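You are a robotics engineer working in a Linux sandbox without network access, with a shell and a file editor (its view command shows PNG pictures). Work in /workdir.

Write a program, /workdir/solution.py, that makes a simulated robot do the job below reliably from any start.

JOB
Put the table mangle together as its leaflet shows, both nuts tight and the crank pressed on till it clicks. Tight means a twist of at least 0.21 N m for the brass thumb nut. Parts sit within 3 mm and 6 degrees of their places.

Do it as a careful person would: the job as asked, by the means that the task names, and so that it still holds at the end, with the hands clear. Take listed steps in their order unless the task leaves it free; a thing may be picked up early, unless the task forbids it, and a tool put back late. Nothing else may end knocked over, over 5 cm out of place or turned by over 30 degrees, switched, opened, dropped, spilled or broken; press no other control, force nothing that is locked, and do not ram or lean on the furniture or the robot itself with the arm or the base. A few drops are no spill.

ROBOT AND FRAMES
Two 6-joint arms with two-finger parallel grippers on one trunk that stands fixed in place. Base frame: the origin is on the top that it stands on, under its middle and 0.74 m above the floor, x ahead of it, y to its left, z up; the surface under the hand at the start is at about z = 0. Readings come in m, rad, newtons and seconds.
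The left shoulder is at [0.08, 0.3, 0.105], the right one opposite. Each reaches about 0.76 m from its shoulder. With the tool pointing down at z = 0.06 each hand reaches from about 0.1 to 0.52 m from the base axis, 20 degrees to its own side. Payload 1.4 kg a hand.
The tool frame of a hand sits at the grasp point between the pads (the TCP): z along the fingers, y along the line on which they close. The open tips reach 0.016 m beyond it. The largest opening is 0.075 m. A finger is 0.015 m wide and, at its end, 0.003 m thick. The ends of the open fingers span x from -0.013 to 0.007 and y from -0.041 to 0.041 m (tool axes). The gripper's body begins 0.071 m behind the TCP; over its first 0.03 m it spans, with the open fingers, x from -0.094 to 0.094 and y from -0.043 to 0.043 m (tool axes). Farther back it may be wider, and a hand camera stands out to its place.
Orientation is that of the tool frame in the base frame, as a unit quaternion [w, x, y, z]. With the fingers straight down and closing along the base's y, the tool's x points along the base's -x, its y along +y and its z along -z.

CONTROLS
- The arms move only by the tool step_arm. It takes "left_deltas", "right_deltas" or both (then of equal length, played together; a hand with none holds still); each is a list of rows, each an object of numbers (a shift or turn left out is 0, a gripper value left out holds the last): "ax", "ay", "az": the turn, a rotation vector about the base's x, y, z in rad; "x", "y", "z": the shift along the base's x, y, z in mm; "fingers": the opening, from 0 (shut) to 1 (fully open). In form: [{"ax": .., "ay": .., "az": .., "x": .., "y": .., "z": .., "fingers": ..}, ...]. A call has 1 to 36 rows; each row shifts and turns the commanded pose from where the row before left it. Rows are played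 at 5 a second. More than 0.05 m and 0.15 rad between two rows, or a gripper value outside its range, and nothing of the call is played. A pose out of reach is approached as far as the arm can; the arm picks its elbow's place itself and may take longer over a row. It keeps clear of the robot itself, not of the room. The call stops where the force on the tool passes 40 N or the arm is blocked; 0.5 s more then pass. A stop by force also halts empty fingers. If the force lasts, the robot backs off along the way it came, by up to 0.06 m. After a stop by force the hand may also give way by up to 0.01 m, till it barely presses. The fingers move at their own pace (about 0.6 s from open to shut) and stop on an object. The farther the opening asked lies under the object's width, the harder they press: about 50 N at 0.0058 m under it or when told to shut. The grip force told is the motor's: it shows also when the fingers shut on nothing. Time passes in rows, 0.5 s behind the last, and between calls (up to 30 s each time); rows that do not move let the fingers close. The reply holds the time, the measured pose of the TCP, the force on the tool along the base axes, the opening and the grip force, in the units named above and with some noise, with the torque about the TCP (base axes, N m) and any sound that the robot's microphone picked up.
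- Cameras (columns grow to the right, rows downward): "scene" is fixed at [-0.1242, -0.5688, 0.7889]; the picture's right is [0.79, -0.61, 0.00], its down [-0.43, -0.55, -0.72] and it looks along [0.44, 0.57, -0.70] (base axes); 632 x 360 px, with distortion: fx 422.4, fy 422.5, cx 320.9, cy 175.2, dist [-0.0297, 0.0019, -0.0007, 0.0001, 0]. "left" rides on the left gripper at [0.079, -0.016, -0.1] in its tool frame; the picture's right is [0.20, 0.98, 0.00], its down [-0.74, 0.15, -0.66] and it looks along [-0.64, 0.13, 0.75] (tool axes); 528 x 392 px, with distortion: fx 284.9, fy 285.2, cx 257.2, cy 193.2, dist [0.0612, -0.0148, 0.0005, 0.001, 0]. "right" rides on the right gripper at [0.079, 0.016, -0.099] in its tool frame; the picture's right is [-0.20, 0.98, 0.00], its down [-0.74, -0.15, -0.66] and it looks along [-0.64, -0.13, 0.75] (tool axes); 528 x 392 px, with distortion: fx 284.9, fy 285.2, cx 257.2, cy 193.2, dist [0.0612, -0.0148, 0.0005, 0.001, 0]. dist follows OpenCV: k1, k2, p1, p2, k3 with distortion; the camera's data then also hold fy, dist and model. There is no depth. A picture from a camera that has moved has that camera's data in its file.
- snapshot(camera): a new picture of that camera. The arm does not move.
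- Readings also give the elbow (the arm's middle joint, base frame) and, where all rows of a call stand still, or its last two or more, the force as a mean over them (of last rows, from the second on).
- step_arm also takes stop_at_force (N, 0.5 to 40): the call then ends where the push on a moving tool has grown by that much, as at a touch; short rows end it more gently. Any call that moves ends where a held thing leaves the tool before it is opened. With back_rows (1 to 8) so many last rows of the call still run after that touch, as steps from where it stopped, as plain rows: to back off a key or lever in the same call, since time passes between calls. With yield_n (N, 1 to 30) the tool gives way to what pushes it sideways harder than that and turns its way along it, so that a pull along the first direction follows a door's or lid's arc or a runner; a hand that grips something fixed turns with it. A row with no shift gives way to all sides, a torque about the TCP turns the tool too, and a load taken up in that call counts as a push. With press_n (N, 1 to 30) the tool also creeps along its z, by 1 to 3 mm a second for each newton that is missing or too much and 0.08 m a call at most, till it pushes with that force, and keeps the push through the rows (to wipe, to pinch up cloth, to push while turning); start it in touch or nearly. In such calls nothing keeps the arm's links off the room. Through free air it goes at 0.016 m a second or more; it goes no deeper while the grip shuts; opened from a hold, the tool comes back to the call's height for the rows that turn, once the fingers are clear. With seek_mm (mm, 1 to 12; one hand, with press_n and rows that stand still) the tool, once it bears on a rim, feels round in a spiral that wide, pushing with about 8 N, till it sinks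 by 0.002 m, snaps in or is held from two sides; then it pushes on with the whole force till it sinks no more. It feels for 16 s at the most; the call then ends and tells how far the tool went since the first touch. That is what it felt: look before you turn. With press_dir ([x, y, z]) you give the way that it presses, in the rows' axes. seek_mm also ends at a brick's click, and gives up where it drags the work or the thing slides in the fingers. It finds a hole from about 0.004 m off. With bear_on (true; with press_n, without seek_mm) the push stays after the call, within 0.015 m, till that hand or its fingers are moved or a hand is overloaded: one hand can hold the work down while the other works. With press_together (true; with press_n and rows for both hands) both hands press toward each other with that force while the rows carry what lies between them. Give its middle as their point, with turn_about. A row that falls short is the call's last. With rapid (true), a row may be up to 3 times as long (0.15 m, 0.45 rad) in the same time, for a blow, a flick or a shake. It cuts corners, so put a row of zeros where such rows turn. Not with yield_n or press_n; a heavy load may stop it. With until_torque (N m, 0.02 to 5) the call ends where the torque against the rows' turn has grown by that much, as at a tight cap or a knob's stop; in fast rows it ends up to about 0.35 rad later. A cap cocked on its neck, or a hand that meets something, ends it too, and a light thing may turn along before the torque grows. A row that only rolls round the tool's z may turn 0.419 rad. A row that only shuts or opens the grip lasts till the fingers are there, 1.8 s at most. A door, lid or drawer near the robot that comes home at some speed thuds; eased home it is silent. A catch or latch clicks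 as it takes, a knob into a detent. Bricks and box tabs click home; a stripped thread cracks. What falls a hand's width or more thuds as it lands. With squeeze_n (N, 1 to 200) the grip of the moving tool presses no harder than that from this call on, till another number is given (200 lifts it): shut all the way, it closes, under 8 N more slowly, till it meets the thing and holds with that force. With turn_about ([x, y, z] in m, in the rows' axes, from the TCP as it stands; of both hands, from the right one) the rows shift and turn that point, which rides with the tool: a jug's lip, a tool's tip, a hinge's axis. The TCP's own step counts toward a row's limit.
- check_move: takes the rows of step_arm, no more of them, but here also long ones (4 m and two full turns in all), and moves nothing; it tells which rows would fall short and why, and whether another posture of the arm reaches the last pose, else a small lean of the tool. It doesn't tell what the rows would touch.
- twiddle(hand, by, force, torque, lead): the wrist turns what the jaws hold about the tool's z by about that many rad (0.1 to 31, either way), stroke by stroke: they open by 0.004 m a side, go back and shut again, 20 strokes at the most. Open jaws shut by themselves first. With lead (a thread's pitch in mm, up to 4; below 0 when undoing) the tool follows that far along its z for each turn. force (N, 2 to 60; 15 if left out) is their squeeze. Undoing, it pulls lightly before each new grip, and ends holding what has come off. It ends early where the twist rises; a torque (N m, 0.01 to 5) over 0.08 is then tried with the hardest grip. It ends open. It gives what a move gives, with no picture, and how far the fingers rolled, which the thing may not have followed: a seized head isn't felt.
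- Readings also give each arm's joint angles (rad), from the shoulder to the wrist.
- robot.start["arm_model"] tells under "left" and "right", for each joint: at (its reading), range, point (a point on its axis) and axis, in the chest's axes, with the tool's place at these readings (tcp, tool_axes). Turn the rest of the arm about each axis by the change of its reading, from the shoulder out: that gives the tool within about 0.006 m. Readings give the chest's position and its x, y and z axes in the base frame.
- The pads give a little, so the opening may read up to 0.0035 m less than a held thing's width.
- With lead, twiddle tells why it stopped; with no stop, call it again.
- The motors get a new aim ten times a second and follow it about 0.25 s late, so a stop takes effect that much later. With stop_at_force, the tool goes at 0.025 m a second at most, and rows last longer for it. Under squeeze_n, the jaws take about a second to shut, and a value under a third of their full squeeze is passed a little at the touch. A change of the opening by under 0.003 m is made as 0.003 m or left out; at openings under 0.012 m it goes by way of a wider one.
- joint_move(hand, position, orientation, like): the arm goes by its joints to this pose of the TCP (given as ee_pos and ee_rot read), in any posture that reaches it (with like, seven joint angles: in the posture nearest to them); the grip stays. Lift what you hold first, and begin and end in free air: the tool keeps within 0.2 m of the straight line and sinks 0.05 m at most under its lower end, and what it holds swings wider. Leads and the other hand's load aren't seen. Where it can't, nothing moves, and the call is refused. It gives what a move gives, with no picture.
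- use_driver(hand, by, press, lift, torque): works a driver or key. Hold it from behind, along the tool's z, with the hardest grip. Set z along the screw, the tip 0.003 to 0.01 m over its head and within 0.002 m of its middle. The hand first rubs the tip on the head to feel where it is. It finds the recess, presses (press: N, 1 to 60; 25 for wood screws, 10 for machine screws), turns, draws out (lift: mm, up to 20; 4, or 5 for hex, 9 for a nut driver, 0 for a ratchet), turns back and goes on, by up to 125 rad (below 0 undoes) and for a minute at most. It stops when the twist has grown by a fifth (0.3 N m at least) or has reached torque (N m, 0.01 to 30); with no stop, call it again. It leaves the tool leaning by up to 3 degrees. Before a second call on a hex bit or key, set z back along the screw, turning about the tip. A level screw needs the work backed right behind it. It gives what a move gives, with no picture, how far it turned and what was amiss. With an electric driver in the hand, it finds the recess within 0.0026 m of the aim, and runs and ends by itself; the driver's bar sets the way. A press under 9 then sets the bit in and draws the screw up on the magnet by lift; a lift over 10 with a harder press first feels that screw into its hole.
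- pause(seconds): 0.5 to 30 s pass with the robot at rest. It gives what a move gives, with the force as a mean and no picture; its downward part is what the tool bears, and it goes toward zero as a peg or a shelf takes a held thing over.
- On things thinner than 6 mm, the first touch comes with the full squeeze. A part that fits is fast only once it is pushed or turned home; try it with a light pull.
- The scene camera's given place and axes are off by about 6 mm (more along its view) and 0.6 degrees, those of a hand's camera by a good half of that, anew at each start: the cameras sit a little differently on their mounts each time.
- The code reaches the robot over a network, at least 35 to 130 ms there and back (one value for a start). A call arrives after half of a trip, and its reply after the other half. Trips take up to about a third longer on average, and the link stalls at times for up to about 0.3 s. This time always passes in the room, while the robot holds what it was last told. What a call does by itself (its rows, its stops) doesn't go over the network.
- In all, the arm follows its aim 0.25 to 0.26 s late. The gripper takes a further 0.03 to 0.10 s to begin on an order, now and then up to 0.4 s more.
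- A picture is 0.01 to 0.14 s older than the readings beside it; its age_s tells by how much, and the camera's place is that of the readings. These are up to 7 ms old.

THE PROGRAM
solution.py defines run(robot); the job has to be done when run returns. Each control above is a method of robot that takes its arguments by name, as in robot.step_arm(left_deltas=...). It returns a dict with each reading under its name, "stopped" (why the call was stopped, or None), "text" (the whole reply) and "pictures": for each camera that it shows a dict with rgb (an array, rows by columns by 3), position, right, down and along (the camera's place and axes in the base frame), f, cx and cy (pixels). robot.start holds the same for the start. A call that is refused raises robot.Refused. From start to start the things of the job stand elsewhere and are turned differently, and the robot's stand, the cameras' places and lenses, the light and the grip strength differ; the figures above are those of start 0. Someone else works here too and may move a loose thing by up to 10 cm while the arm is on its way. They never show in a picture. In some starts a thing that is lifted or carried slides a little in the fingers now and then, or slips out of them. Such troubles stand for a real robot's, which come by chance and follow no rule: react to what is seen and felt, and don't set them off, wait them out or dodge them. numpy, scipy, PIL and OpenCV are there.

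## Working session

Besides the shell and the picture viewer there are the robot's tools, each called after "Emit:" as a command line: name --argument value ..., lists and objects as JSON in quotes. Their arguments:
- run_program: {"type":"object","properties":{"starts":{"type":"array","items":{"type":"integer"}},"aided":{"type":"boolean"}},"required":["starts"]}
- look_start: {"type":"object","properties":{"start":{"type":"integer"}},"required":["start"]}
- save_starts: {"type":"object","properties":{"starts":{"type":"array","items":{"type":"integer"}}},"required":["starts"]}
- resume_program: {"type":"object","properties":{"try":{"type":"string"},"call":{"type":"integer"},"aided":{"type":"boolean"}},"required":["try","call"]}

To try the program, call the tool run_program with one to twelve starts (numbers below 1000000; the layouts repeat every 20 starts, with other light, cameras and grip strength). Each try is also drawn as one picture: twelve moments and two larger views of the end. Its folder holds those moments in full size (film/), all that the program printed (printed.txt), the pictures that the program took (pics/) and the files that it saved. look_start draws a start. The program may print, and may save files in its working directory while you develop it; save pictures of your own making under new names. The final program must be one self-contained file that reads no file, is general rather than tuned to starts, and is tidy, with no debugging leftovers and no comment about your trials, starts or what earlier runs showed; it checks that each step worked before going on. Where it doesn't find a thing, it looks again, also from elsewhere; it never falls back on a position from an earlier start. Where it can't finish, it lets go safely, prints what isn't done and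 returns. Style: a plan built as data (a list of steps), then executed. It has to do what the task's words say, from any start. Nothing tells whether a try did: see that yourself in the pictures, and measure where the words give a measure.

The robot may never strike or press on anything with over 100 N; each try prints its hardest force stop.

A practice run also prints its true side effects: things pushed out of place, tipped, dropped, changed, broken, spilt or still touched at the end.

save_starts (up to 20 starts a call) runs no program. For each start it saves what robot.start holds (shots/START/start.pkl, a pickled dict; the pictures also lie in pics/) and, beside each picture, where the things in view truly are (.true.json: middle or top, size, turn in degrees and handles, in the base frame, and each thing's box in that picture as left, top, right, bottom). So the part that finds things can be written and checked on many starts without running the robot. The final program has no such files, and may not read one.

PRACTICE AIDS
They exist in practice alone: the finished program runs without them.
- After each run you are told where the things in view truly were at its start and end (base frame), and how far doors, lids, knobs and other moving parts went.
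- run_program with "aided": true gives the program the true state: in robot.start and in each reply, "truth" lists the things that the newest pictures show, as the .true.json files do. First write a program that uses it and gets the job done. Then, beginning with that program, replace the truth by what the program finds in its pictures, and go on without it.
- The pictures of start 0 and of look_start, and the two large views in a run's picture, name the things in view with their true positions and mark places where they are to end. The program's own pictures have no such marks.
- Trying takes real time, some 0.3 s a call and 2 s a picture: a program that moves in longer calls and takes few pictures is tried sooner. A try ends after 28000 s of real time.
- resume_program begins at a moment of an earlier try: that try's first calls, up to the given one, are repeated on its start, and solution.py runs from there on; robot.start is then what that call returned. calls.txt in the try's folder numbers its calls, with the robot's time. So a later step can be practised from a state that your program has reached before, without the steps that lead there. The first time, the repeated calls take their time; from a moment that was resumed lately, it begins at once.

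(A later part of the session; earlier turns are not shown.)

```bash
cd /workdir && cat src/65_grasping.py src/70_robot.py
```

```text
# ----------------------------------------------------------------------------
# Kinds of parts, their seats in the frame, and the choice of grasps
# ----------------------------------------------------------------------------

PAD = 8.0
LIFT = 40.0
UNFIT = 99.0

# The pads close along `line` on `width`, at the distance `back` before `centre` as the tool comes.
Pinch = namedtuple("Pinch", "centre line width cost back", defaults=(0.0, 0.0))
Grasp = namedtuple("Grasp", "tool width cost")
Hold = namedtuple("Hold", "cost arm grasp pose joints attitude", defaults=(0,))


class Kind:
    """A sort of part: its shape, the turns that leave it alike, how it can lie and where it can be pinched."""

    def __init__(self, name, solid, colour, pinches, ups=(Z,), axis=Z, order=1, flips=False, squeeze=25.0, weight=0.2):
        self.name, self.solid, self.colour, self.squeeze, self.weight = name, solid, colour, squeeze, weight
        self.axis, self.order, self.flips, self.middle = axis, order, flips, solid.surface.mean(0)
        self.size = np.ptp(solid.corners, axis=0).max()
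        self.ends = [np.eye(4), shift(*self.middle) @ turn(X, math.pi) @ shift(*-self.middle)][:1 + flips]
        self.alike = np.array([end @ turn(axis, 2 * math.pi * k / order) for end in self.ends for k in range(order)])
        self.load = thinned(solid.surface, max(5.0, self.size / 24))
        self.rests = [self.resting(unit(up)) for up in ups]
        self.grasps = [grasp for pinch in pinches for grasp in self.grasps_for(pinch)]
        self.tools = np.array([grasp.tool for grasp in self.grasps])

    def resting(self, up):
        """The pose in which the part lies on the origin with one of its directions pointing up."""
        pose = turn(unit(np.cross(up, Z)) if abs(up[2]) < 1 else X, math.acos(up[2])) @ shift(*-self.middle)
        return shift(z=-apply(pose, self.solid.surface)[:, 2].min()) @ pose

    def headings(self, rest, step):
        """The turns about the vertical that give unlike poses of a lying part."""
        upright = abs((rest[:3, :3] @ self.axis)[2]) > 0.99
        return np.arange(0, 360 / (self.order if upright else 1), step) * DEG

    def grasps_for(self, pinch):
        balls, ahead = hand_balls("left", pinch.width + 8), across(pinch.line)[0]
        for side in BOTH:
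            level = shift(*pinch.centre)
            level[:3, :3] = np.array([np.cross(side * pinch.line, ahead), side * pinch.line, ahead]).T
            for tilt in np.arange(0, 360, 15 if pinch.back or self.axis[1] else 7.5 if self.size < 100 else 5) * DEG:
                tool = level @ turn(Y, tilt) @ shift(z=-PAD - pinch.back)
                if (self.solid.distance(apply(tool, balls[:, :3])) - balls[:, 3]).min() > 2:
                    yield Grasp(tool, pinch.width, pinch.cost)

    def nearest(self, pose, like):
        """Of the poses that are as good as `pose`, the one that is nearest to `like`."""
        pose = min(pose @ self.alike, key=lambda other: apart(other, like)[1])
        if self.order > 2:
            u, v = across(self.axis)
            seen = pose[:3, :3].T @ like[:3, :3]
            return pose @ turn(self.axis, math.atan2(v @ seen @ u - u @ seen @ v, u @ seen @ u + v @ seen @ v))
        return pose


def roller_kind(name, solid, colour, weight):
    return Kind(name, solid, colour, [Pinch((0, 0, 0), X, 44)], axis=Y, order=24, squeeze=200, weight=weight)


def slider_kind(name, solid, colour, top, middle, ups, weight):
    pinches = [Pinch((0, 0, top), Y, 15), Pinch((0, 0, middle), Y, 15, 0.25, 6), Pinch((0, 0, middle), X, 27, 0.25, 6)]
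    return Kind(name, solid, colour, pinches, ups, order=2, weight=weight)


BEARINGS = slider_kind("bearing", BEARING, "bronze", 20.5, 11, (Z, Y, X, -Z), 0.6)
BLOCKS = slider_kind("pressure block", BLOCK, "white", 24, 16, (Z, Y, X), 0.2)
SPRINGS = Kind("spring", SPRING, "red", [Pinch((0, 0, 17), Y, 16.3), Pinch((0, 0, 14), Y, 16.3, 0.2, 5)], (Z, X),
               order=24, flips=True)
NUTS = Kind("nut", NUT, "brass", [Pinch((0, 0, 14.5), Y, 28), Pinch((0, 0, 11), Y, 28, 0.25, 3),
                                  Pinch((0, 0, 7), Y, 28, 0.3)], (Z, -Z, X, (0.65, 0, 0.76)), order=24)
WOOD_ROLLERS = roller_kind("wooden roller", WOOD_ROLLER, "wood", 4.0)
RUBBER_ROLLERS = roller_kind("rubber roller", RUBBER_ROLLER, "blue", 5.5)
BEAMS = Kind("top beam", BEAM, "green", [Pinch((0, y, z), X, width, cost + abs(y) / 150) for y in (-20, 0, 20)
                                         for z, width, cost in ((21, 13.6, 0), (10.5, 60, 0.05))],
             order=2, squeeze=200, weight=4.0)
BOARDS = Kind("feed board", BOARD, "wood", [Pinch((19.25, y, z), X, 11.5, abs(y) / 300 + (z - 20) / 30)
                                            for y in (-50, -25, 0, 25, 50) for z in (20, 24)], squeeze=200, weight=0.7)
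CRANKS = Kind("crank", CRANK, "green", [Pinch((0, -7, 0), X, 22, 0, 1), Pinch((26, -20, 0), Y, 8, 0.2, 1),
                                        Pinch((62, -53, 0), X, 19, 0.5, 1)], (Z, -Z), squeeze=200, weight=0.8)

# A seat is a pose in the frame. The part goes in against `out`, in one of the `attitudes` (a pose and its
# cost). Along that way it waits at `hover`, meets the frame at `entry`, is safely in from `enough` on and is
# let go at `release`.
Seat = namedtuple("Seat", "pose attitudes out hover entry enough release play")

BEARING_Z, WOOD_Z, RUBBER_Z, BLOCK_Z = 34.0, 58.0, 102.0, 102.0


def seat_at(pose, heights, leans=(0,), lean_axis=Y, play=1.1):
    attitudes = [(pose @ turn(unit(lean_axis), lean * DEG), 0.05 * abs(lean)) for lean in leans]
    return Seat(pose, attitudes, Z, *np.array(heights) - pose[2, 3], play)


def bearing_seat(side):
    return seat_at(shift(0, side * POST_Y, BEARING_Z), POST_TOP + np.array([40, 0, -4, -8]))


def roller_seat(z):
    return seat_at(shift(z=z), (STUD_TOP + 25, POST_TOP + 22, z + 4, z), play=2.0)


def block_seat(side):
    return seat_at(shift(0, side * POST_Y, BLOCK_Z), POST_TOP + np.array([40, 0, -5, -11]))


def spring_seat(side):
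    return seat_at(shift(0, side * POST_Y, BLOCK_Z + 26.5), BLOCK_Z + np.array([62, 38, 33, 27.5]))


def nut_seat(side):
    return seat_at(shift(-side * STUD_X, side * POST_Y, PILLAR_TOP + 10), STUD_TOP + np.array([12, 0, -2, -5]))


def board_seat(side):
    pose = turn(Z, (1 - side) * math.pi / 2) @ shift(PIN_X + 4, 0, SHELF_TOP)
    return seat_at(pose, PIN_TOP + np.array([13, 1, -4, -9]), (0, 2, 4, 6, 8))


BEAM_SEAT = seat_at(shift(z=PILLAR_TOP), STUD_TOP + np.array([8, 0, -3, -24]), range(0, -13, -2), (-STUD_X, POST_Y, 0))
CRANK_POSE = shift(0, -146, RUBBER_Z)
CRANK_SEAT = Seat(CRANK_POSE, [(CRANK_POSE @ turn(Y, angle), 0.0) for angle in np.arange(0, 360, 15) * DEG],
                  -Y, 30, 16, 12, 4, 0.8)


def strain(joints, room, tools):
    """The cost of a posture that is near the joints' limits or has the tool far from upright."""
    leaning = np.arccos(np.clip(-tools[..., 2, 2], -1, 1))
    cost = 1.2 * np.clip(1 - room / 0.22, 0, 1) ** 2 + 0.15 * leaning ** 2 + 0.03 * np.abs(joints[..., 4:]).sum(-1)
    return np.where(room > 0.045, cost + 0.3, UNFIT)


def holds(space, kind, pose, way, floor=0.0, opening=14, wanted=None):
    """For each grasp the best hold with which the arm can move a part from a pose by each shift of a way."""
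    arm = space.arm
    indices = np.arange(len(kind.grasps)) if wanted is None else wanted
    poses = pose @ kind.alike
    tools = poses[:, None] @ kind.tools[indices]
    joints = np.array([arm.solve(shift(*step) @ tools) for step in way])
    costs = strain(joints[0], arm.room(joints).min(0), tools)
    costs[np.abs(np.nan_to_num(joints[0] - joints[-1])).max(-1) > 1.0] = UNFIT
    found = {}
    for column in np.flatnonzero((costs < UNFIT).any(0)):
        grasp = kind.grasps[indices[column]]
        rows = [row for row in np.argsort(costs[:, column])[:12] if costs[row, column] < UNFIT]
        gap = min(grasp.width + opening, FULL_GAP)
        clear = space.clearance(joints[:, rows, column].reshape(-1, 6), gap, floor=floor).reshape(len(way), -1).min(0)
        total = np.where(clear > 0.3, costs[rows, column] + 0.4 * np.clip(1 - clear / 4, 0, 1) ** 2 + grasp.cost, UNFIT)
        if total.min() < UNFIT:
            row = rows[total.argmin()]
            found[indices[column]] = Hold(total.min(), arm, grasp, poses[row], joints[:, row, column])
    return found


def bottom(kind, pose):
    return apply(pose, kind.solid.surface)[:, 2].min()


def lifting_holds(space, kind, pose, wanted=None):
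    return holds(space, kind, pose, [0 * Z, LIFT * Z], bottom(kind, pose), wanted=wanted)


def seating_holds(space, kind, frame, seat):
    way = [frame[:3, :3] @ seat.out * distance for distance in (seat.release, seat.entry, seat.hover)]
    found = {}
    for attitude, (pose, cost) in enumerate(seat.attitudes):
        for index, hold in holds(space, kind, frame @ pose, way, opening=6).items():
            if index not in found or hold.cost + cost < found[index].cost:
                found[index] = hold._replace(cost=hold.cost + cost, attitude=attitude)
    return found


def hold_costs(kind, found):
    return np.array([found[index].cost if index in found else UNFIT for index in range(len(kind.grasps))])


def rough_costs(arm, kind, rest, spots):
    """For a part lying at each spot: the cost of each grasp, going by the arm's joints and the table alone."""
    costs = np.full((len(spots), len(kind.grasps)), UNFIT)
    for index, grasp in enumerate(kind.grasps):
        tools, balls = rest @ kind.alike @ grasp.tool, hand_balls(arm.name, grasp.width + 14)
        tools = tools[(apply(tools, balls[:, :3])[..., 2] - balls[:, 3]).min(1) > 0.3]
        if len(tools):
            tools = spots[:, None] @ tools
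            joints = np.array([arm.solve(shift(z=up) @ tools) for up in (0, LIFT)])
            costs[:, index] = strain(joints[0], arm.room(joints).min(0), tools).min(1) + grasp.cost
    return costs


def cheapest_chain(first, between, last, most=3):
    """The cheapest sequence of grasps, and of the resting places between them, from costs by grasp."""
    reach, trail, best = first, [], (UNFIT, [], [])
    for _ in range(most + 1):
        total = reach + last
        if total.min() < best[0]:
            grasps, places = [total.argmin()], []
            for put_with, taken_at in trail[::-1]:
                places.insert(0, taken_at[grasps[0]])
                grasps.insert(0, put_with[places[0]])
            best = total.min(), grasps, places
        if not len(between):
            break
        down = reach + between
        up = down.min(1)[:, None] + between
        trail.append((down.argmin(1), up.argmin(0)))
        reach = up.min(0)
    return best


# ----------------------------------------------------------------------------
# Moving and looking
# ----------------------------------------------------------------------------

PARKED = {hand: np.array([0.95 * side, -0.45, 1.0, 1.35, 0, 0]) for hand, side in SIDE.items()}
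GOOD_FIT, FRAME_FIT = 0.3, 0.42


class Dropped(Trouble):
    """The part has left the fingers."""


class Station:
    """The robot, and all that is known of the table before it."""

    def __init__(self, robot):
        self.robot, self.belief = robot, Belief()
        self.arms = {hand: Arm(hand, self.belief, robot.start) for hand in SIDE}
        self.things, self.zones, self.frame = [], [], None

    def other(self, arm):
        return self.arms["left" if arm.name == "right" else "right"]

    def space(self, arm, without=(), parked=False):
        other = self.other(arm)
        placed = [(thing.solid, thing.placed()) for thing in self.things if thing is not arm.load and thing not in without]
        return Space(arm, placed, self.zones, other, PARKED[other.name] if parked else other.joints)

    def call(self, control, **arguments):
        reply = getattr(self.robot, control)(**arguments)
        for arm in self.arms.values():
            arm.read(reply)
        return reply

    def play(self, arm, path, fingers=None, free=True, rest=0, leads=0.0, **options):
        """Go along a path of joint angles; `free` tells that nothing is touched on the way."""
        path = np.atleast_2d(path)
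        if (arm.room(path) < -0.35).any():
            raise Trouble("a pose is out of the arm's reach")
        start = arm.joints
        rows = arm.rows(path, fingers, leads) + [{}] * rest
        for first in range(0, len(rows), 36):
            if len(path) > 1:
                arm.link = path[min(first + 36, len(path)) - 2] - arm.offsets
            stopped = self.call("step_arm", **{arm.name + "_deltas": rows[first:first + 36]}, **options)["stopped"]
            if stopped:
                arm.aim = link_poses(arm_base(arm.name), arm.motor_joints)[-1]
                raise Trouble(stopped)
        arm.travelled(np.abs(np.diff([start, *path], axis=0)).sum(0).max())
        moved = np.abs(path - start).max(0) * LEVER > 0.2
        if free and moved.any():
            arm.learn_drive(moved)

    def straight(self, arm, tool, step=8.0, **options):
        """Move the tool along a straight line, by so many mm a row."""
        start = arm.placed()
        distance, angle = apart(start, tool)
        count = int(max(distance, 250 * angle) / step) + 1
        self.play(arm, arm.solve(np.array([blend(start, tool, (k + 1) / count) for k in range(count)])), **options)

    def settle(self, arm, tool, tolerance=0.6, tries=5, loose=Z):
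        """Correct what friction leaves of a move, mainly across the loose way; tells how far off the tool still is."""
        for attempt in range(tries + 1):
            error = (arm.placed() - tool)[:3, 3]
            off = math.hypot(np.linalg.norm(error - 0.65 * (error @ loose) * loose), 40 * apart(arm.placed(), tool)[1])
            if off < tolerance or attempt == tries:
                return off
            self.straight(arm, tool)

    def travel(self, arm, joints, fingers=None, space=None):
        """Go through free air to a posture."""
        load = None if arm.load is None else apply(arm.load.local, arm.load.kind.load)
        space = space or self.space(arm)
        gap = max(arm.gap, fingers or 0)
        route = space.route(arm.joints, joints, gap, load) or space.route(arm.joints, joints, gap, load, margin=7)
        if route is None:
            raise Trouble("no clear way")
        self.play(arm, joint_path(arm, arm.joints, route, 1.0 if load is None else 0.6), fingers)
        if self.settle(arm, link_poses(arm.parent.local, joints)[-1], 2.5, 2) > 12:
            raise Trouble("the arm did not get where it was sent")

    def park(self, arm):
        if np.abs(arm.joints - PARKED[arm.name]).max() > 0.15:
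            self.travel(arm, PARKED[arm.name])

    def set_fingers(self, arm, gap, **options):
        rows = [{"fingers": float(np.clip(gap / FULL_GAP, 0, 1))}, {}]
        self.call("step_arm", **{arm.name + "_deltas": rows}, **options)

    def snapshot(self, arm):
        shot = Shot(self.robot.snapshot(camera=arm.name)["pictures"][arm.name])
        arm.follow(solve_joints(arm_base(arm.name), shot.read @ inverse(camera_mount(arm.name))))
        return shot

    def in_sight(self, arm, without=None):
        """The solids that can hide something from an arm's camera, with their poses in it."""
        back, other = inverse(arm.camera.placed()), self.other(arm)
        solids = [(body.solid, body) for body in (arm, other, *self.things) if body is not without]
        return [(solid, back @ body.placed()) for solid, body in (*solids, (OWN_PALM, arm), (WRIST, other))]

    def measure(self, arm, shot, body):
        """Fit a body to a picture and, if it is there, learn from that. Returns the fit, or None."""
        pose, slope = relative(arm.camera, body), self.belief.slope(arm.camera, body)
        extents, rough = np.ptp(body.solid.corners, axis=0), 0.2 if body is self.frame or body is arm else 0.6
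        line, spans = pose[:3, :3].T @ apply(pose, body.solid.marks.mean(0)), np.maximum(np.roll(extents, 1), np.roll(extents, 2))
        noise = np.diag(np.square([0.2] * 3 + list(rough * 1.3 / spans)))
        noise[:3, :3] += np.outer(line, line) * (rough / np.median(extents)) ** 2
        prior = slope @ self.belief.covariance @ slope.T + noise + np.diag(np.square([0.4] * 3 + list(0.4 / spans)))
        least, most = (FRAME_FIT, 1200) if body is self.frame else (GOOD_FIT, 700)
        starts = np.random.default_rng(0).multivariate_normal(np.zeros(6), prior, 5)
        others, fits = self.in_sight(arm, body), []
        for start in (None, *starts):
            fits.append(fit_edges(shot, lambda v: [(body.solid, pose @ motion(v))], prior, others, start, most=most))
            if fits[-1].support > least + 0.1 or fits[0].count < 15:
                break
        fit = max(fits, key=lambda fit: fit.support * (fit.count >= 15) * min(1, fit.count / (0.7 * fits[0].count + 1)))
        self.noted(arm, shot, body, pose, fit)
        if fit.support < least or fit.count < 15:
            return None
        soften = np.linalg.inv(np.eye(6) + 0.5 * fit.information @ noise)
        evidence = (fit.information + np.linalg.inv(prior)) @ fit.values
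        self.belief.learn(slope, 0.5 * soften @ fit.information, 0.5 * soften @ evidence)
        return fit

    def look(self, arm, *bodies):
        """Take a picture and measure the frame and the bodies in it; tells whether all of these were there."""
        shot = self.snapshot(arm)
        if self.frame is not None and self.frame not in bodies:
            self.measure(arm, shot, self.frame)
        return all([self.measure(arm, shot, body) for body in bodies])

    def view(self, arm, body, pose=None, liking=None):
        """Take the camera to where it learns most about a body at a pose; liking(joints) adds to the choice."""
        pose = body.placed() if pose is None else pose
        marks, other = body.solid.marks, self.other(arm)
        doubt = self.belief.doubt(None if body is self.frame else self.frame, body)
        joints = viewpoints(arm, apply(pose, marks.mean(0)), (160, 210, 270, 340))
        backs = np.linalg.inv(link_poses(arm.parent.local, joints)[-1] @ arm.camera.local)
        seen, eyes = apply(backs @ pose, marks), np.linalg.inv(backs @ pose)[:, :3, 3]
        extra = -0.05 * np.abs(joints - arm.joints).sum(1) + (0 if liking is None else liking(joints))
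        shown = unhidden(arm.name, seen)

        def worth(rows):
            return 2 * sharpness(doubt, marks, eyes[rows], shown[rows]) + 2 * shown[rows].mean(1) + extra[rows]

        solids = [(thing.solid, thing.placed()) for thing in self.things if thing is not body]
        solids += [(other.solid, other.placed()), (WRIST, other.placed())]
        space, order, clear = self.space(arm), np.argsort(-worth(slice(None))), []
        for batch in np.array_split(order, len(order) // 80 + 1):
            clear += list(batch[space.clearance(joints[batch], FULL_GAP) > 20][:7])
            if len(clear) > 50:
                break
        for k in clear:
            depth = cast_all([(solid, backs[k] @ where) for solid, where in solids], unit(seen[k]))[0]
            shown[k] &= depth > np.linalg.norm(seen[k], axis=1) - 4
        for k in np.array(clear, int)[np.argsort(-worth(clear))[:8]]:
            if space.route(arm.joints, joints[k], FULL_GAP) is not None:
                self.travel(arm, joints[k], FULL_GAP, space)
                return True
        return False

    def inspect(self, arm, body, liking=None):
        """Look at a body from a good place; tells whether it was there."""
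        return self.view(arm, body, liking=liking) and self.look(arm, body)

    def calibrate_camera(self, arm):
        """Find how the camera sits on its mount from the fingers in its pictures."""
        for gap in (25, 50, FULL_GAP):
            self.set_fingers(arm, gap)
            self.measure(arm, self.snapshot(arm), arm)

    def calibrate_arm(self, arm, count=5):
        """Find the arm's errors from the frame, seen with the wrist in unlike postures."""
        taken, good = [arm.joints], 0

        def unlike(joints):
            return 0.8 * np.linalg.norm((joints[:, None] - taken) * (1.5, 1, 1, 1, 1, 0.5), axis=2).min(1).clip(0, 1.4)

        for _ in range(2 * count):
            good += self.inspect(arm, self.frame, unlike)
            taken.append(arm.joints)
            if good == count:
                return
        raise Trouble("the frame cannot be made out")
```

```bash
cd /workdir && cat src/80_handling.py src/85_fastening.py; for f in harness x3 x4 x5 fake feas lib sub; do echo "### $f"; cat dev/$f.py; done; cat dev/lg.sh
```

```text
# ----------------------------------------------------------------------------
# Handling parts
# ----------------------------------------------------------------------------

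SLIDING = sigmas((1.5, 0.1, 1.5), (0.2, 2.5, 0.2))
PECKS = [(0, 0), (0, 0), (1, 0), (-1, 0), (0, 1), (0, -1), (1, 1), (-1, -1), (1, -1), (-1, 1)]


class Part(Body):
    def __init__(self, kind, pose):
        super().__init__(kind.name, kind.solid, pose)
        self.kind, self.seat = kind, None


class Fitter(Station):
    """Picks parts up, passes them on and puts them into their seats."""

    def pick(self, part, hold):
        arm, grasp, kind = hold.arm, hold.grasp, part.kind
        self.park(self.other(arm))
        if np.ptp(part.solid.corners) > 100 and not self.inspect(arm, part):
            raise Trouble(f"the {part.name} is not where it was")
        self.travel(arm, hold.joints[-1], FULL_GAP)

        def tool(height):
            return shift(z=height) @ kind.nearest(part.placed(), hold.pose) @ grasp.tool

        if not self.look(arm, part):
            raise Trouble(f"the {part.name} is not where it was")
        self.straight(arm, tool(22), fingers=grasp.width + 24)
        self.look(arm, part)
        self.straight(arm, tool(3), fingers=grasp.width + 14)
        self.look(arm, part)
        self.settle(arm, tool(0), 0.7)
        part.local = kind.nearest(part.placed(), hold.pose)
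        self.grip(arm, part, grasp)
        self.shift_weight(arm, kind.weight)
        self.straight(arm, shift(z=LIFT) @ arm.placed(), 5)
        self.check_load(arm)

    def grip(self, arm, part, grasp):
        """Shut the fingers on a part, which turns and moves into the middle between the pads."""
        self.set_fingers(arm, 0, squeeze_n=part.kind.squeeze)
        if not -4.5 < arm.gap - grasp.width < 2.5:
            self.set_fingers(arm, grasp.width + 14)
            raise Trouble(f"the fingers did not close on the {part.name} as they should")
        off = as_motion(relative(arm, part) @ grasp.tool) * (1, 0, 1, 0, 1, 0)
        self.belief.assume(part, arm, motion(off) @ inverse(grasp.tool), np.zeros(6))
        self.unsettle(part, sigmas((1.5, 0.25, 1.5), (0.6, 3, 0.6)))
        arm.load, arm.grasp = part, grasp

    def shift_weight(self, arm, weight):
        """Take a load's weight on or off, without moving the tool."""
        point, change = apply(arm.load.local, arm.load.kind.middle), weight - arm.weight
        arm.bear(weight, point)
        if abs(change) > 1:
            leads = np.outer(np.linspace(-0.75, 0, 4), arm.lead(arm.joints, change * Z, point))
            self.play(arm, [arm.joints] * 4, free=False, leads=leads)

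    def unsettle(self, part, sigma):
        """Allow for a held part having moved between the pads; sigma is along and about the tool's axes."""
        back = inverse(part.local)
        carry = np.kron(np.eye(2), back[:3, :3])
        carry[:3, 3:] = np.cross(apply(back, PAD * Z), back[:3, :3].T).T
        self.belief.covariance[np.ix_(part.slots, part.slots)] += carry @ np.diag(sigma ** 2) @ carry.T

    def check_load(self, arm):
        if arm.gap < arm.grasp.width - 5:
            raise Dropped(f"the {arm.load.name} has slipped out")
        self.unsettle(arm.load, SLIDING)
        self.look(arm, arm.load)

    def release(self, arm, parent, pose, sigma, opening=7):
        self.shift_weight(arm, 0)
        part, arm.load = arm.load, None
        self.set_fingers(arm, arm.gap + opening)
        self.belief.assume(part, parent, pose, sigma)

    def seating(self, hold, seat, distance):
        """The tool's pose that has the held part at a distance from its seat, leaning no more than it must."""
        arm, frame = hold.arm, self.frame.placed()
        chosen, most = seat.attitudes[hold.attitude]
        grip = inverse(frame @ chosen) @ hold.pose
        grip = arm.load.kind.nearest(np.eye(4), grip) @ inverse(arm.load.local)
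        ahead = frame @ shift(*distance * seat.out)
        for pose, cost in seat.attitudes:
            if cost < most:
                joints = arm.solve(ahead @ pose @ grip)
                if arm.room(joints) > 0.025 and self.space(arm).clearance(joints, arm.gap) > 1.5:
                    return ahead @ pose @ grip
        return ahead @ chosen @ grip

    def work_in(self, arm, tool, out):
        """Push the tool toward a pose, circling once if it sticks; tells how far it is still short of it."""
        u, v = across(out)
        self.straight(arm, tool, 2, free=False)
        self.note('work', arm, tool)
        if (arm.placed() - tool)[:3, 3] @ out > 3:
            angles = np.linspace(0, 4 * math.pi, 17)[1:]
            steps = [3.5 * math.sin(angle / 4) * (math.cos(angle) * u + math.sin(angle) * v) for angle in angles]
            self.play(arm, arm.solve(np.array([shift(*step) @ tool for step in steps])), free=False)
            self.note('work', arm, tool)
        return (arm.placed() - tool)[:3, 3] @ out

    def enter(self, hold, seat):
        """Bring the held part into its seat; returns the arms that have it in sight."""
        arm, part, out = hold.arm, hold.arm.load, self.frame.placed()[:3, :3] @ seat.out
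        self.travel(arm, arm.solve(self.seating(hold, seat, seat.hover)))
        self.check_load(arm)
        high = min(seat.entry + 12, seat.hover)
        self.straight(arm, self.seating(hold, seat, high))
        self.look(arm, part)
        watchers = [arm, self.other(arm)] if self.view(self.other(arm), part) else [arm]
        for aside in PECKS:
            for distance in (high, seat.entry + 5):
                self.straight(arm, self.seating(hold, seat, distance))
                for watcher in watchers:
                    self.look(watcher, part)
            offset = shift(*seat.play * np.dot(aside, across(out)))
            above = offset @ self.seating(hold, seat, seat.entry + 3)
            self.straight(arm, above)
            self.settle(arm, above, 0.7, 3, out)
            self.note('above', arm, above)
            for distance in spread(seat.entry - 6, min(seat.release, seat.entry - 6), 12):
                short = self.work_in(arm, offset @ self.seating(hold, seat, distance), out)
                if short > 3:
                    break
            if distance + short < seat.enough + 1:
                return watchers
            self.unsettle(part, SLIDING)
        raise Trouble(f"the {part.name} does not go in")

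    def insert(self, hold, seat):
        arm, part = hold.arm, hold.arm.load
        watchers = self.enter(hold, seat)
        for watcher in watchers:
            self.look(watcher, part)
        self.save_rel('in', part)
        away = self.seating(hold, seat, max(seat.hover, seat.release + 30))
        away = away if arm.room(arm.solve(away)) > 0.02 else self.seating(hold, seat, seat.hover)
        self.release(arm, self.frame, part.kind.nearest(seat.pose, relative(self.frame, part)), sigmas((0.7, 0.7, 4), 2))
        self.straight(arm, away)
        part.seat = seat
        for watcher in watchers:
            self.look(watcher, part)

    def put_down(self, arm, hold):
        part = arm.load

        def tool(height):
            return shift(z=height) @ hold.pose @ inverse(part.local)

        self.travel(arm, arm.solve(tool(LIFT)))
        self.check_load(arm)
        self.straight(arm, tool(6))
        self.settle(arm, tool(4), 0.8)
        self.straight(arm, tool(-2), 2, free=False)
        self.release(arm, None, hold.pose, sigmas((1.5, 1.5, 0.4), (0.2, 0.2, 2)), 12)
        self.straight(arm, shift(z=LIFT) @ arm.placed())
        self.look(arm, part)

    def plan_moves(self, part, seat):
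        """The first pair of holds on a part's cheapest way to its seat, and whether that pair gets it there."""
        kind, count = part.kind, len(part.kind.grasps)
        spaces = [self.space(arm, (part,), parked=True) for arm in self.arms.values()]
        picks = [lifting_holds(space, kind, part.placed()) for space in spaces]
        places = [seating_holds(space, kind, self.frame.placed(), seat) for space in spaces]
        first, last = (np.concatenate([hold_costs(kind, found) for found in ends]) for ends in (picks, places))
        cost, grasps, stops = cheapest_chain(first, [], last)
        if cost > 1.7:
            poses, between = self.resting_places(part, spaces[0])
            checked = {}
            while True:
                cost, grasps, stops = cheapest_chain(first, between, last)
                open_ends = {(stop, grasp // count) for k, stop in enumerate(stops) for grasp in grasps[k:k + 2]} - set(checked)
                if not open_ends:
                    break
                for stop, hand in open_ends:
                    row = between[stop, hand * count:(hand + 1) * count]
                    checked[stop, hand] = lifting_holds(spaces[hand], kind, poses[stop], np.flatnonzero(row < UNFIT))
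                    row[:] = hold_costs(kind, checked[stop, hand])
        if cost >= UNFIT:
            raise Trouble(f"no way to bring the {part.name} to its place")
        hand, index = divmod(grasps[0], count)
        self.planned(cost, grasps, stops, count, stops and poses, picks[hand][index], places[grasps[-1] // count][grasps[-1] % count])
        return picks[hand][index], (checked[stops[0], hand] if stops else places[hand])[index], not stops

    def resting_places(self, part, space):
        """Poses in which a part can be put down to be taken anew, and the rough cost of each grasp there."""
        kind, here = part.kind, apply(part.placed(), part.kind.middle)
        spots = np.vstack([self.free_spots(), (*here[:2], bottom(kind, part.placed()))])
        upright = kind.rests[0][2, :3] @ part.placed()[2, :3] > 0.9
        poses, costs = [], []
        for rest in kind.rests[:1 if upright else 3]:
            turned = np.array([shift(*spot) @ turn(Z, angle) for spot in spots for angle in kind.headings(rest, 22.5)])
            points = apply(turned @ rest, kind.load)
            free = space.tree.query(points + 22 * Z, distance_upper_bound=30)[0].min(1) > 18
            if kind.size > 50:
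                free &= (self.ground.flat_at(points) | (turned[:, 2, 3:] > 1)).all(1)
            poses += list(turned[free] @ rest)
            costs.append(np.hstack([rough_costs(arm, kind, rest, turned[free]) for arm in self.arms.values()]))
        return poses, np.vstack(costs)

    def free_spots(self):
        """Points on the bare table, the roller rest and the frame's base where a small thing can stand."""
        return np.vstack([self.ground.spots(), apply(self.rest.placed(), [(0, y, 6) for y in (-60, 0, 60)]),
                          apply(self.frame.placed(), [(0, 0, BASE_TOP)])])

    def bring(self, part, seat):
        """Get a part into a hand that can put it into its seat; returns the hold there."""
        for _ in range(5):
            pick, place, final = self.plan_moves(part, seat)
            self.pick(part, pick)
            if final:
                return place
            self.put_down(pick.arm, place)
        raise Trouble("too many moves")


# ----------------------------------------------------------------------------
# Screwing nuts down and pressing the crank on
# ----------------------------------------------------------------------------

NUT_PINCH = 14.0
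BEARING_STEP = 5 * DEG
Stroke = namedtuple("Stroke", "worth arm tool start sweep")


class Assembler(Fitter):
    def best_stroke(self, nut, seat):
        """The longest clockwise sweep round a stud that a hand can make at all the nut's heights."""
        bearings = np.arange(0, -2 * math.pi, -BEARING_STEP)
        turns = np.array([turn(Z, bearing) for bearing in bearings])
        axes = [self.frame.placed() @ seat.pose @ shift(z=height) for height in (0, seat.entry)]
        strokes = []
        for arm in self.arms.values():
            space = self.space(arm, (nut,), parked=True)
            for tilt in np.arange(-70, 71, 10) * DEG:
                tool = shift(z=NUT_PINCH) @ turn(Y, math.pi + tilt) @ shift(z=-PAD)
                joints = np.array([arm.solve(axis @ turns @ tool) for axis in axes])
                good = (arm.room(joints).min(0) > 0.08) & (np.abs(joints[..., 4]).max(0) < 1.15)
                if good.any():
                    good[good] = space.clearance(joints[:, good].reshape(-1, 6), 40).reshape(2, -1).min(0) > 2.5
                for first in np.flatnonzero(good & ~np.roll(good, 1)):
                    sweep = (np.roll(good, -first).argmin() - 1) * BEARING_STEP
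                    spare = max(0.0, sweep - 2.6) / 2
                    strokes.append(Stroke(min(sweep, 2.6) - 0.3 * abs(tilt), arm, tool, bearings[first] - spare, sweep - 2 * spare))
        if not strokes:
            raise Trouble("the nut is out of reach")
        return max(strokes, key=lambda stroke: stroke.worth)
### harness

# ---- development harness ----
import pickle,os,time,json,glob,traceback,types
np.set_printoptions(precision=2,suppress=True,linewidth=170)
LOG=open('log.txt','w')
def log(*a): print(*a,file=LOG,flush=True)
exec(open('/workdir/dev/truth.py').read())
class Counted:
    def __init__(s,robot,n=0): s.robot,s.n,s.start,s.Refused,s.clock,s.last=robot,n,robot.start,robot.Refused,0,None
    def __getattr__(s,name):
        def f(**kw):
            r=getattr(s.robot,name)(**kw);s.n+=1;s.clock=r.get('clock',s.clock);s.last=r
            extra=[l for l in r['text'].split('\n') if not l.startswith(('left_','right_','clock','chest','taken','left joints','right joints'))]
            if extra and name!='check_move': log('   #%d t%.0f'%(s.n,s.clock),'SAYS',extra)
            return r
        return f
def short(T): v=as_motion(T);return '%s %s'%(np.round(v[:3],1),np.round(v[3:]/DEG,1))
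class Dev:
    def note(s,tag,arm,tool):
        a=arm.placed();log('  #%d t%.0f'%(s.robot.n,s.robot.clock),tag,arm.name,'off',np.round(a[:3,3]-tool[:3,3],1),np.round(Rotation.from_matrix(a[:3,:3]@tool[:3,:3].T).as_rotvec()/DEG,1),'F',arm.force,'gap %.1f W %.2f'%(arm.gap,arm.weight))
    def save_rel(s,tag,part): log('  REL',tag,part.name,short(relative(s.frame,part)))
    def play(s,arm,path,*a,**k):
        super().play(arm,path,*a,**k);q=np.atleast_2d(path)[-1];T=link_poses(arm.parent.local,q)[-1]
        log('      play #%d'%s.robot.n,arm.name[0],len(np.atleast_2d(path)),'off',np.round(arm.placed()[:3,3]-T[:3,3],1),'dq',(arm.joints-q)/DEG,'push',arm.push.astype(int),'c',arm.bias/DEG,'w',arm.band/DEG,'F',arm.force,'W %.2f'%arm.weight)
        with open('stiff.txt','a') as f: print(arm.name,*solve_joints(arm_base(arm.name),arm.aim),*arm.motors(s.robot.last),*arm.force,*arm.torque,file=f)
    def snapshot(s,arm):
        shot=super().snapshot(arm);shot.n=s.robot.n;shot.pic=s.robot.last['pictures'][arm.name];return shot
    def noted(s,arm,shot,body,before,fit):
        if fit.count:
            log('    #%d'%shot.n,arm.name[0],body.name,'sup %.2f n %d'%(fit.support,fit.count),'fit',short(motion(fit.values)),'d %.0f'%np.linalg.norm(before[:3,3]))
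            os.makedirs('fits',exist_ok=True)
            sid=lambda so:([k for k,v in globals().items() if v is so]+[float(2*so.pieces[0].corners[0,1]+1.6) if isinstance(so.pieces[0],Hull) else 0])[0]
            pickle.dump(dict(solid=sid(body.solid),before=before,pose=before@motion(fit.values),others=[(sid(so),T) for so,T in s.in_sight(arm,body)],sup=fit.support,camera=arm.camera.placed(),hand=arm.name),open('fits/%d_%s.pkl'%(shot.n,body.name.split()[-1]),'wb'))
            if not os.path.exists('fits/%d.pic'%shot.n): pickle.dump(shot.pic,open('fits/%d.pic'%shot.n,'wb'))
    def report(s):
        for t in s.things: log('   thing',t.name,short(relative(s.frame,t)) if getattr(t,'seat',None) else short(t.placed()))
        for a in s.arms.values(): log('   arm',a.name,a.error[:6]/DEG,short(inverse(arm_base(a.name))@a.parent.local),'mount',short(inverse(camera_mount(a.name))@a.camera.local))
    def save(s,tag):
        names={id(v):k for k,v in globals().items() if isinstance(v,(Solid,Kind,type)) and (not isinstance(v,type) or v.__module__==Arm.__module__ or v in(Seat,Grasp,Hold))}
        class P(pickle.Pickler):
            def persistent_id(p,o): return 'robot' if o is s.robot else names.get(id(o))
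        with open('ck_%s.pkl'%tag,'wb') as f: P(f).dump((s.robot.n,s.__dict__))
        log('CHECKPOINT',tag,'call',s.robot.n,'t %.0f'%s.robot.clock)
    def restore(s,path):
        class U(pickle.Unpickler):
            def persistent_load(u,k): return s.robot if k=='robot' else globals()[k]
        n,d=U(open(path,'rb')).load();s.__dict__.update(d);s.robot.n=n
    def from_truth(s,start):
        F,parts=layout(start);x0,y0=F[:2,3]
        s.zones=[Hull([(x0+x,y0+y,z) for x,z in((85,0),(175,300),(400,0),(400,300)) for y in(200,750)],'')]
        s.frame=s.belief.add(Body('frame',FRAME,F),sigmas((1,1,.05),(.02,.02,.7)));s.things=[s.frame]
        for k,T in parts: s.things.append(s.belief.add(Part(k,T),sigmas((2,2,1),(.3,.3,2))))
        a,b=[t.local for t in s.things[1:] if t.kind.axis[1]];R=a.copy();R[:3,3]=(a[:3,3]+b[:3,3])/2*(1,1,0)
        s.ground=Ground(Shot(s.robot.start['pictures']['scene'],False))
        s.rest=s.belief.add(Body('rest',REST,R),sigmas((3,3,.2),(.1,.1,1)));s.things.append(s.rest)
def start_number(): return int(os.getcwd().split('start')[-1].split('_')[0])
def _planned(s,cost,grasps,stops,count,poses,pick,place):
    tilt=lambda h:'%.0f/%.2f'%(np.degrees(np.arccos(-(h.pose@h.grasp.tool)[2,2])),h.arm.room(h.joints).min())
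    s.last_plan='%.1f %s %s w%.0f pick %s seat %s'%(cost,''.join('LR'[g//count] for g in grasps),[tuple(int(v) for v in poses[k][:3,3]) for k in stops],pick.grasp.width,tilt(pick),tilt(place));s.last_place=place;log('  PLAN',s.last_plan)
Dev.planned=_planned
### x3
class J(Dev,Assembler): pass
def begin(j):
    j.from_truth(start_number())
    for a in j.arms.values(): j.play(a,joint_path(a,a.joints,[a.joints+[0,-.25,0,-.3,0,0]]));j.park(a);j.calibrate_camera(a)
    for a in j.arms.values(): j.calibrate_arm(a);j.park(a)
    j.report();j.save('cal')
def loose(j,kind): return [t for t in j.things if getattr(t,'kind',None) is kind and t.seat is None][0]
def put(j,name,kind,seat):
    log('STEP',name);part=loose(j,kind);j.insert(j.bring(part,seat),seat);j.save_rel(name,part);j.save(name);return part
def run(robot):
    j=J(Counted(robot))
    try: main(j)
    except Exception: log(traceback.format_exc());print('FAILED')
    j.report()
### x4
def main(j):
    begin(j);put(j,'beam',BEAMS,BEAM_SEAT)
    seat=nut_seat(-1);nut=loose(j,NUTS);hold=j.bring(nut,seat);j.save('nutheld');arm=hold.arm
    j.travel(arm,arm.solve(j.seating(hold,seat,seat.hover)));j.check_load(arm);j.view(j.other(arm),nut)
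    for d in (12,5):
        j.straight(arm,j.seating(hold,seat,seat.entry+d));j.look(arm,nut);j.look(j.other(arm),nut)
    j.settle(arm,j.seating(hold,seat,seat.entry+3),.5)
    for d in (0,-2,-4,-6,-9):
        T=j.seating(hold,seat,seat.entry+d);j.straight(arm,T,2,free=False);j.note('down %d'%d,arm,T);j.look(j.other(arm),nut);j.save_rel('d',nut)
    j.save('nuton')
    s=j.best_stroke(nut,seat);log('stroke',s.arm.name,s.start/DEG,s.sweep/DEG,short(s.tool))
### x5
def main(j):
    j.restore('/workdir/runs/015_start0/ck_nuton.pkl');arm=j.arms['right'];nut=arm.load;seat=nut_seat(-1);other=j.other(arm)
    T0=arm.placed()
    for d in (3,6,9):
        T=shift(z=-d)@T0;j.straight(arm,T,2,free=False);j.note('down %d'%d,arm,T);j.save_rel('d',nut)
    j.straight(arm,arm.placed(),free=False)
    j.release(arm,j.frame,relative(j.frame,nut),sigmas((.3,.3,1.5),.3));j.straight(arm,shift(z=30)@arm.placed());j.look(arm,nut);j.look(other,nut);j.save_rel('rel',nut)
    s=j.best_stroke(nut,seat)
    def tool(b,dz): return j.frame.placed()@shift(*seat.pose[:2,3],relative(j.frame,nut)[2,3]+dz)@turn(Z,b)@s.tool
    def twist():
        lever=(arm.placed()[:3,3]-(j.frame.placed()@seat.pose)[:3,3])/1000
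        return arm.torque[2]+np.cross(lever,arm.force)[2]
    j.travel(arm,arm.solve(tool(s.start,30)),40);j.straight(arm,tool(s.start,0),4);j.save('stroke')
    for k in range(9):
        j.look(arm,nut);j.save_rel('k%d'%k,nut);j.settle(arm,tool(s.start,0),.8,3)
        j.set_fingers(arm,0,squeeze_n=12);g=arm.gap
        bs=spread(s.start,s.start-s.sweep,.12)[1:];tw=[]
        for part in np.array_split(bs,2):
            j.play(arm,arm.solve(np.array([tool(b,-2) for b in part])),free=False);tw.append(twist())
        j.note('turned gap %.1f twist %s'%(g,np.round(tw,2)),arm,tool(bs[-1],-2))
        j.set_fingers(arm,40);log('   open twist %.2f'%twist())
        j.play(arm,arm.solve(np.array([tool(b,0) for b in spread(s.start-s.sweep,s.start,.12)[1:]])))
    j.save('turned')
### fake
exec(open('/workdir/dev/lib.py').read());import os;os.chdir('/tmp');exec(open('/workdir/dev/harness.py').read());os.chdir('/workdir')
class FakeRobot:
    Refused=RuntimeError;n=0;clock=0
    def __init__(s,start): s.start=pickle.load(open(f'/workdir/shots/{start%20}/start.pkl','rb'))
class Off(Dev,Assembler):
    def travel(s,arm,joints,*a,**k): arm.link=joints-arm.offsets
def offline(start):
    j=Off(FakeRobot(start));j.from_truth(start)
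    for a in j.arms.values(): a.link=PARKED[a.name].copy()
    return j
### feas
exec(open('/workdir/dev/fake.py').read())
STEPS=[('bR',BEARINGS,bearing_seat(-1)),('bL',BEARINGS,bearing_seat(1)),('wood',WOOD_ROLLERS,roller_seat(WOOD_Z)),('rub',RUBBER_ROLLERS,roller_seat(RUBBER_Z)),('pR',BLOCKS,block_seat(-1)),('pL',BLOCKS,block_seat(1)),
 ('sR',SPRINGS,spring_seat(-1)),('sL',SPRINGS,spring_seat(1)),('beam',BEAMS,BEAM_SEAT),('nR',NUTS,nut_seat(-1)),('nL',NUTS,nut_seat(1)),('fF',BOARDS,board_seat(-1)),('fB',BOARDS,board_seat(1)),('crank',CRANKS,CRANK_SEAT)]
only=sys.argv[2].split(',') if len(sys.argv)>2 else None
for s in eval(sys.argv[1]):
    j=offline(s)
    if s>=20:
        for a in j.arms.values(): a.error[:6]=np.random.default_rng(s+len(a.name)*1000).normal(size=6)*OFFSET_SIGMA
    for name,kind,seat in STEPS:
        parts=[t for t in j.things if getattr(t,'kind',None) is kind and t.seat is None]
        if not parts: continue
        part=parts[0];t=time.time()
        if not only or name in only:
          try:
            j.plan_moves(part,seat);rel=as_motion(inverse(j.frame.placed()@seat.pose)@kind.nearest(j.last_place.pose,j.frame.placed()@seat.pose))[4]/DEG
            print('%2d %-5s %.1fs'%(s,name,time.time()-t),j.last_plan,'att %.0f'%rel,flush=True)
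          except Trouble as e: print('%2d %-5s NO'%(s,name),flush=True)
        part.local=j.frame.placed()@seat.pose;part.seat=seat
### lib
import sys,pickle,time,json,glob
for _f in sorted(glob.glob('/workdir/src/[0-9]*.py')): exec(compile(open(_f).read(),_f,'exec'))
np.set_printoptions(precision=2,suppress=True,linewidth=170)
def canvas(shot,sc=1,gamma=.75): return cv2.resize((255*np.clip(shot.rgb[::-1,::-1,::-1]/255,0,1)**gamma).astype(np.uint8),None,fx=sc,fy=sc,interpolation=cv2.INTER_CUBIC)
def draw(shot,items,sc=2,crop=None,gamma=.75):
    im=canvas(shot,sc,gamma)
    for e in items:
        if not len(e.points): continue
        pl,pk=edge_profiles(shot,e,5);t,w=pick_peaks(pl,pk,np.zeros(len(pl)),1.5)
        for u,tt,ww in zip(shot.size-1-e.pixels,t,w):
            c=(255,0,255) if ww>.3 and abs(tt)<.8 else ((0,255,255) if ww>.3 else (255,255,0))
            q=np.round((u+.5)*sc-.5).astype(int);im[max(q[1],0):q[1]+1+(sc>1.6),max(q[0],0):q[0]+1+(sc>1.6)]=c
    if crop is not None: im=im[int(crop[1]*sc):int(crop[3]*sc),int(crop[0]*sc):int(crop[2]*sc)]
    return im
def tile(ims,cols,out='/workdir/v/a.png'):
    ims=list(ims);h=max(i.shape[0] for i in ims); w=max(i.shape[1] for i in ims)
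    ims=[cv2.copyMakeBorder(i,0,h-i.shape[0],0,w-i.shape[1],0) for i in ims]
    while len(ims)%cols: ims.append(np.zeros_like(ims[0]))
    cv2.imwrite(out,np.vstack([np.hstack(ims[i:i+cols]) for i in range(0,len(ims),cols)]))
def cov(*s): return np.diag(np.square(s))
### sub
def sub(f,a,b,n=1):
    f='/workdir/'+f;s=open(f).read();assert a in s,(f,a);open(f,'w').write(s.replace(a,b,n))
def between(f,a,b,new):
    f='/workdir/'+f;s=open(f).read();i=s.index(a);j=s.index(b,i+1) if b else len(s);open(f,'w').write(s[:i]+new+s[j:])
#!/bin/bash
# lg.sh run_start [tail lines] : the log without plays
grep -v -e "^      play" -e "^   thing" -e '^  File' -e '^    [~^]' -e '^Traceback' /workdir/runs/$1/log.txt | tail -${2:-40} | cut -c1-${3:-150}
```

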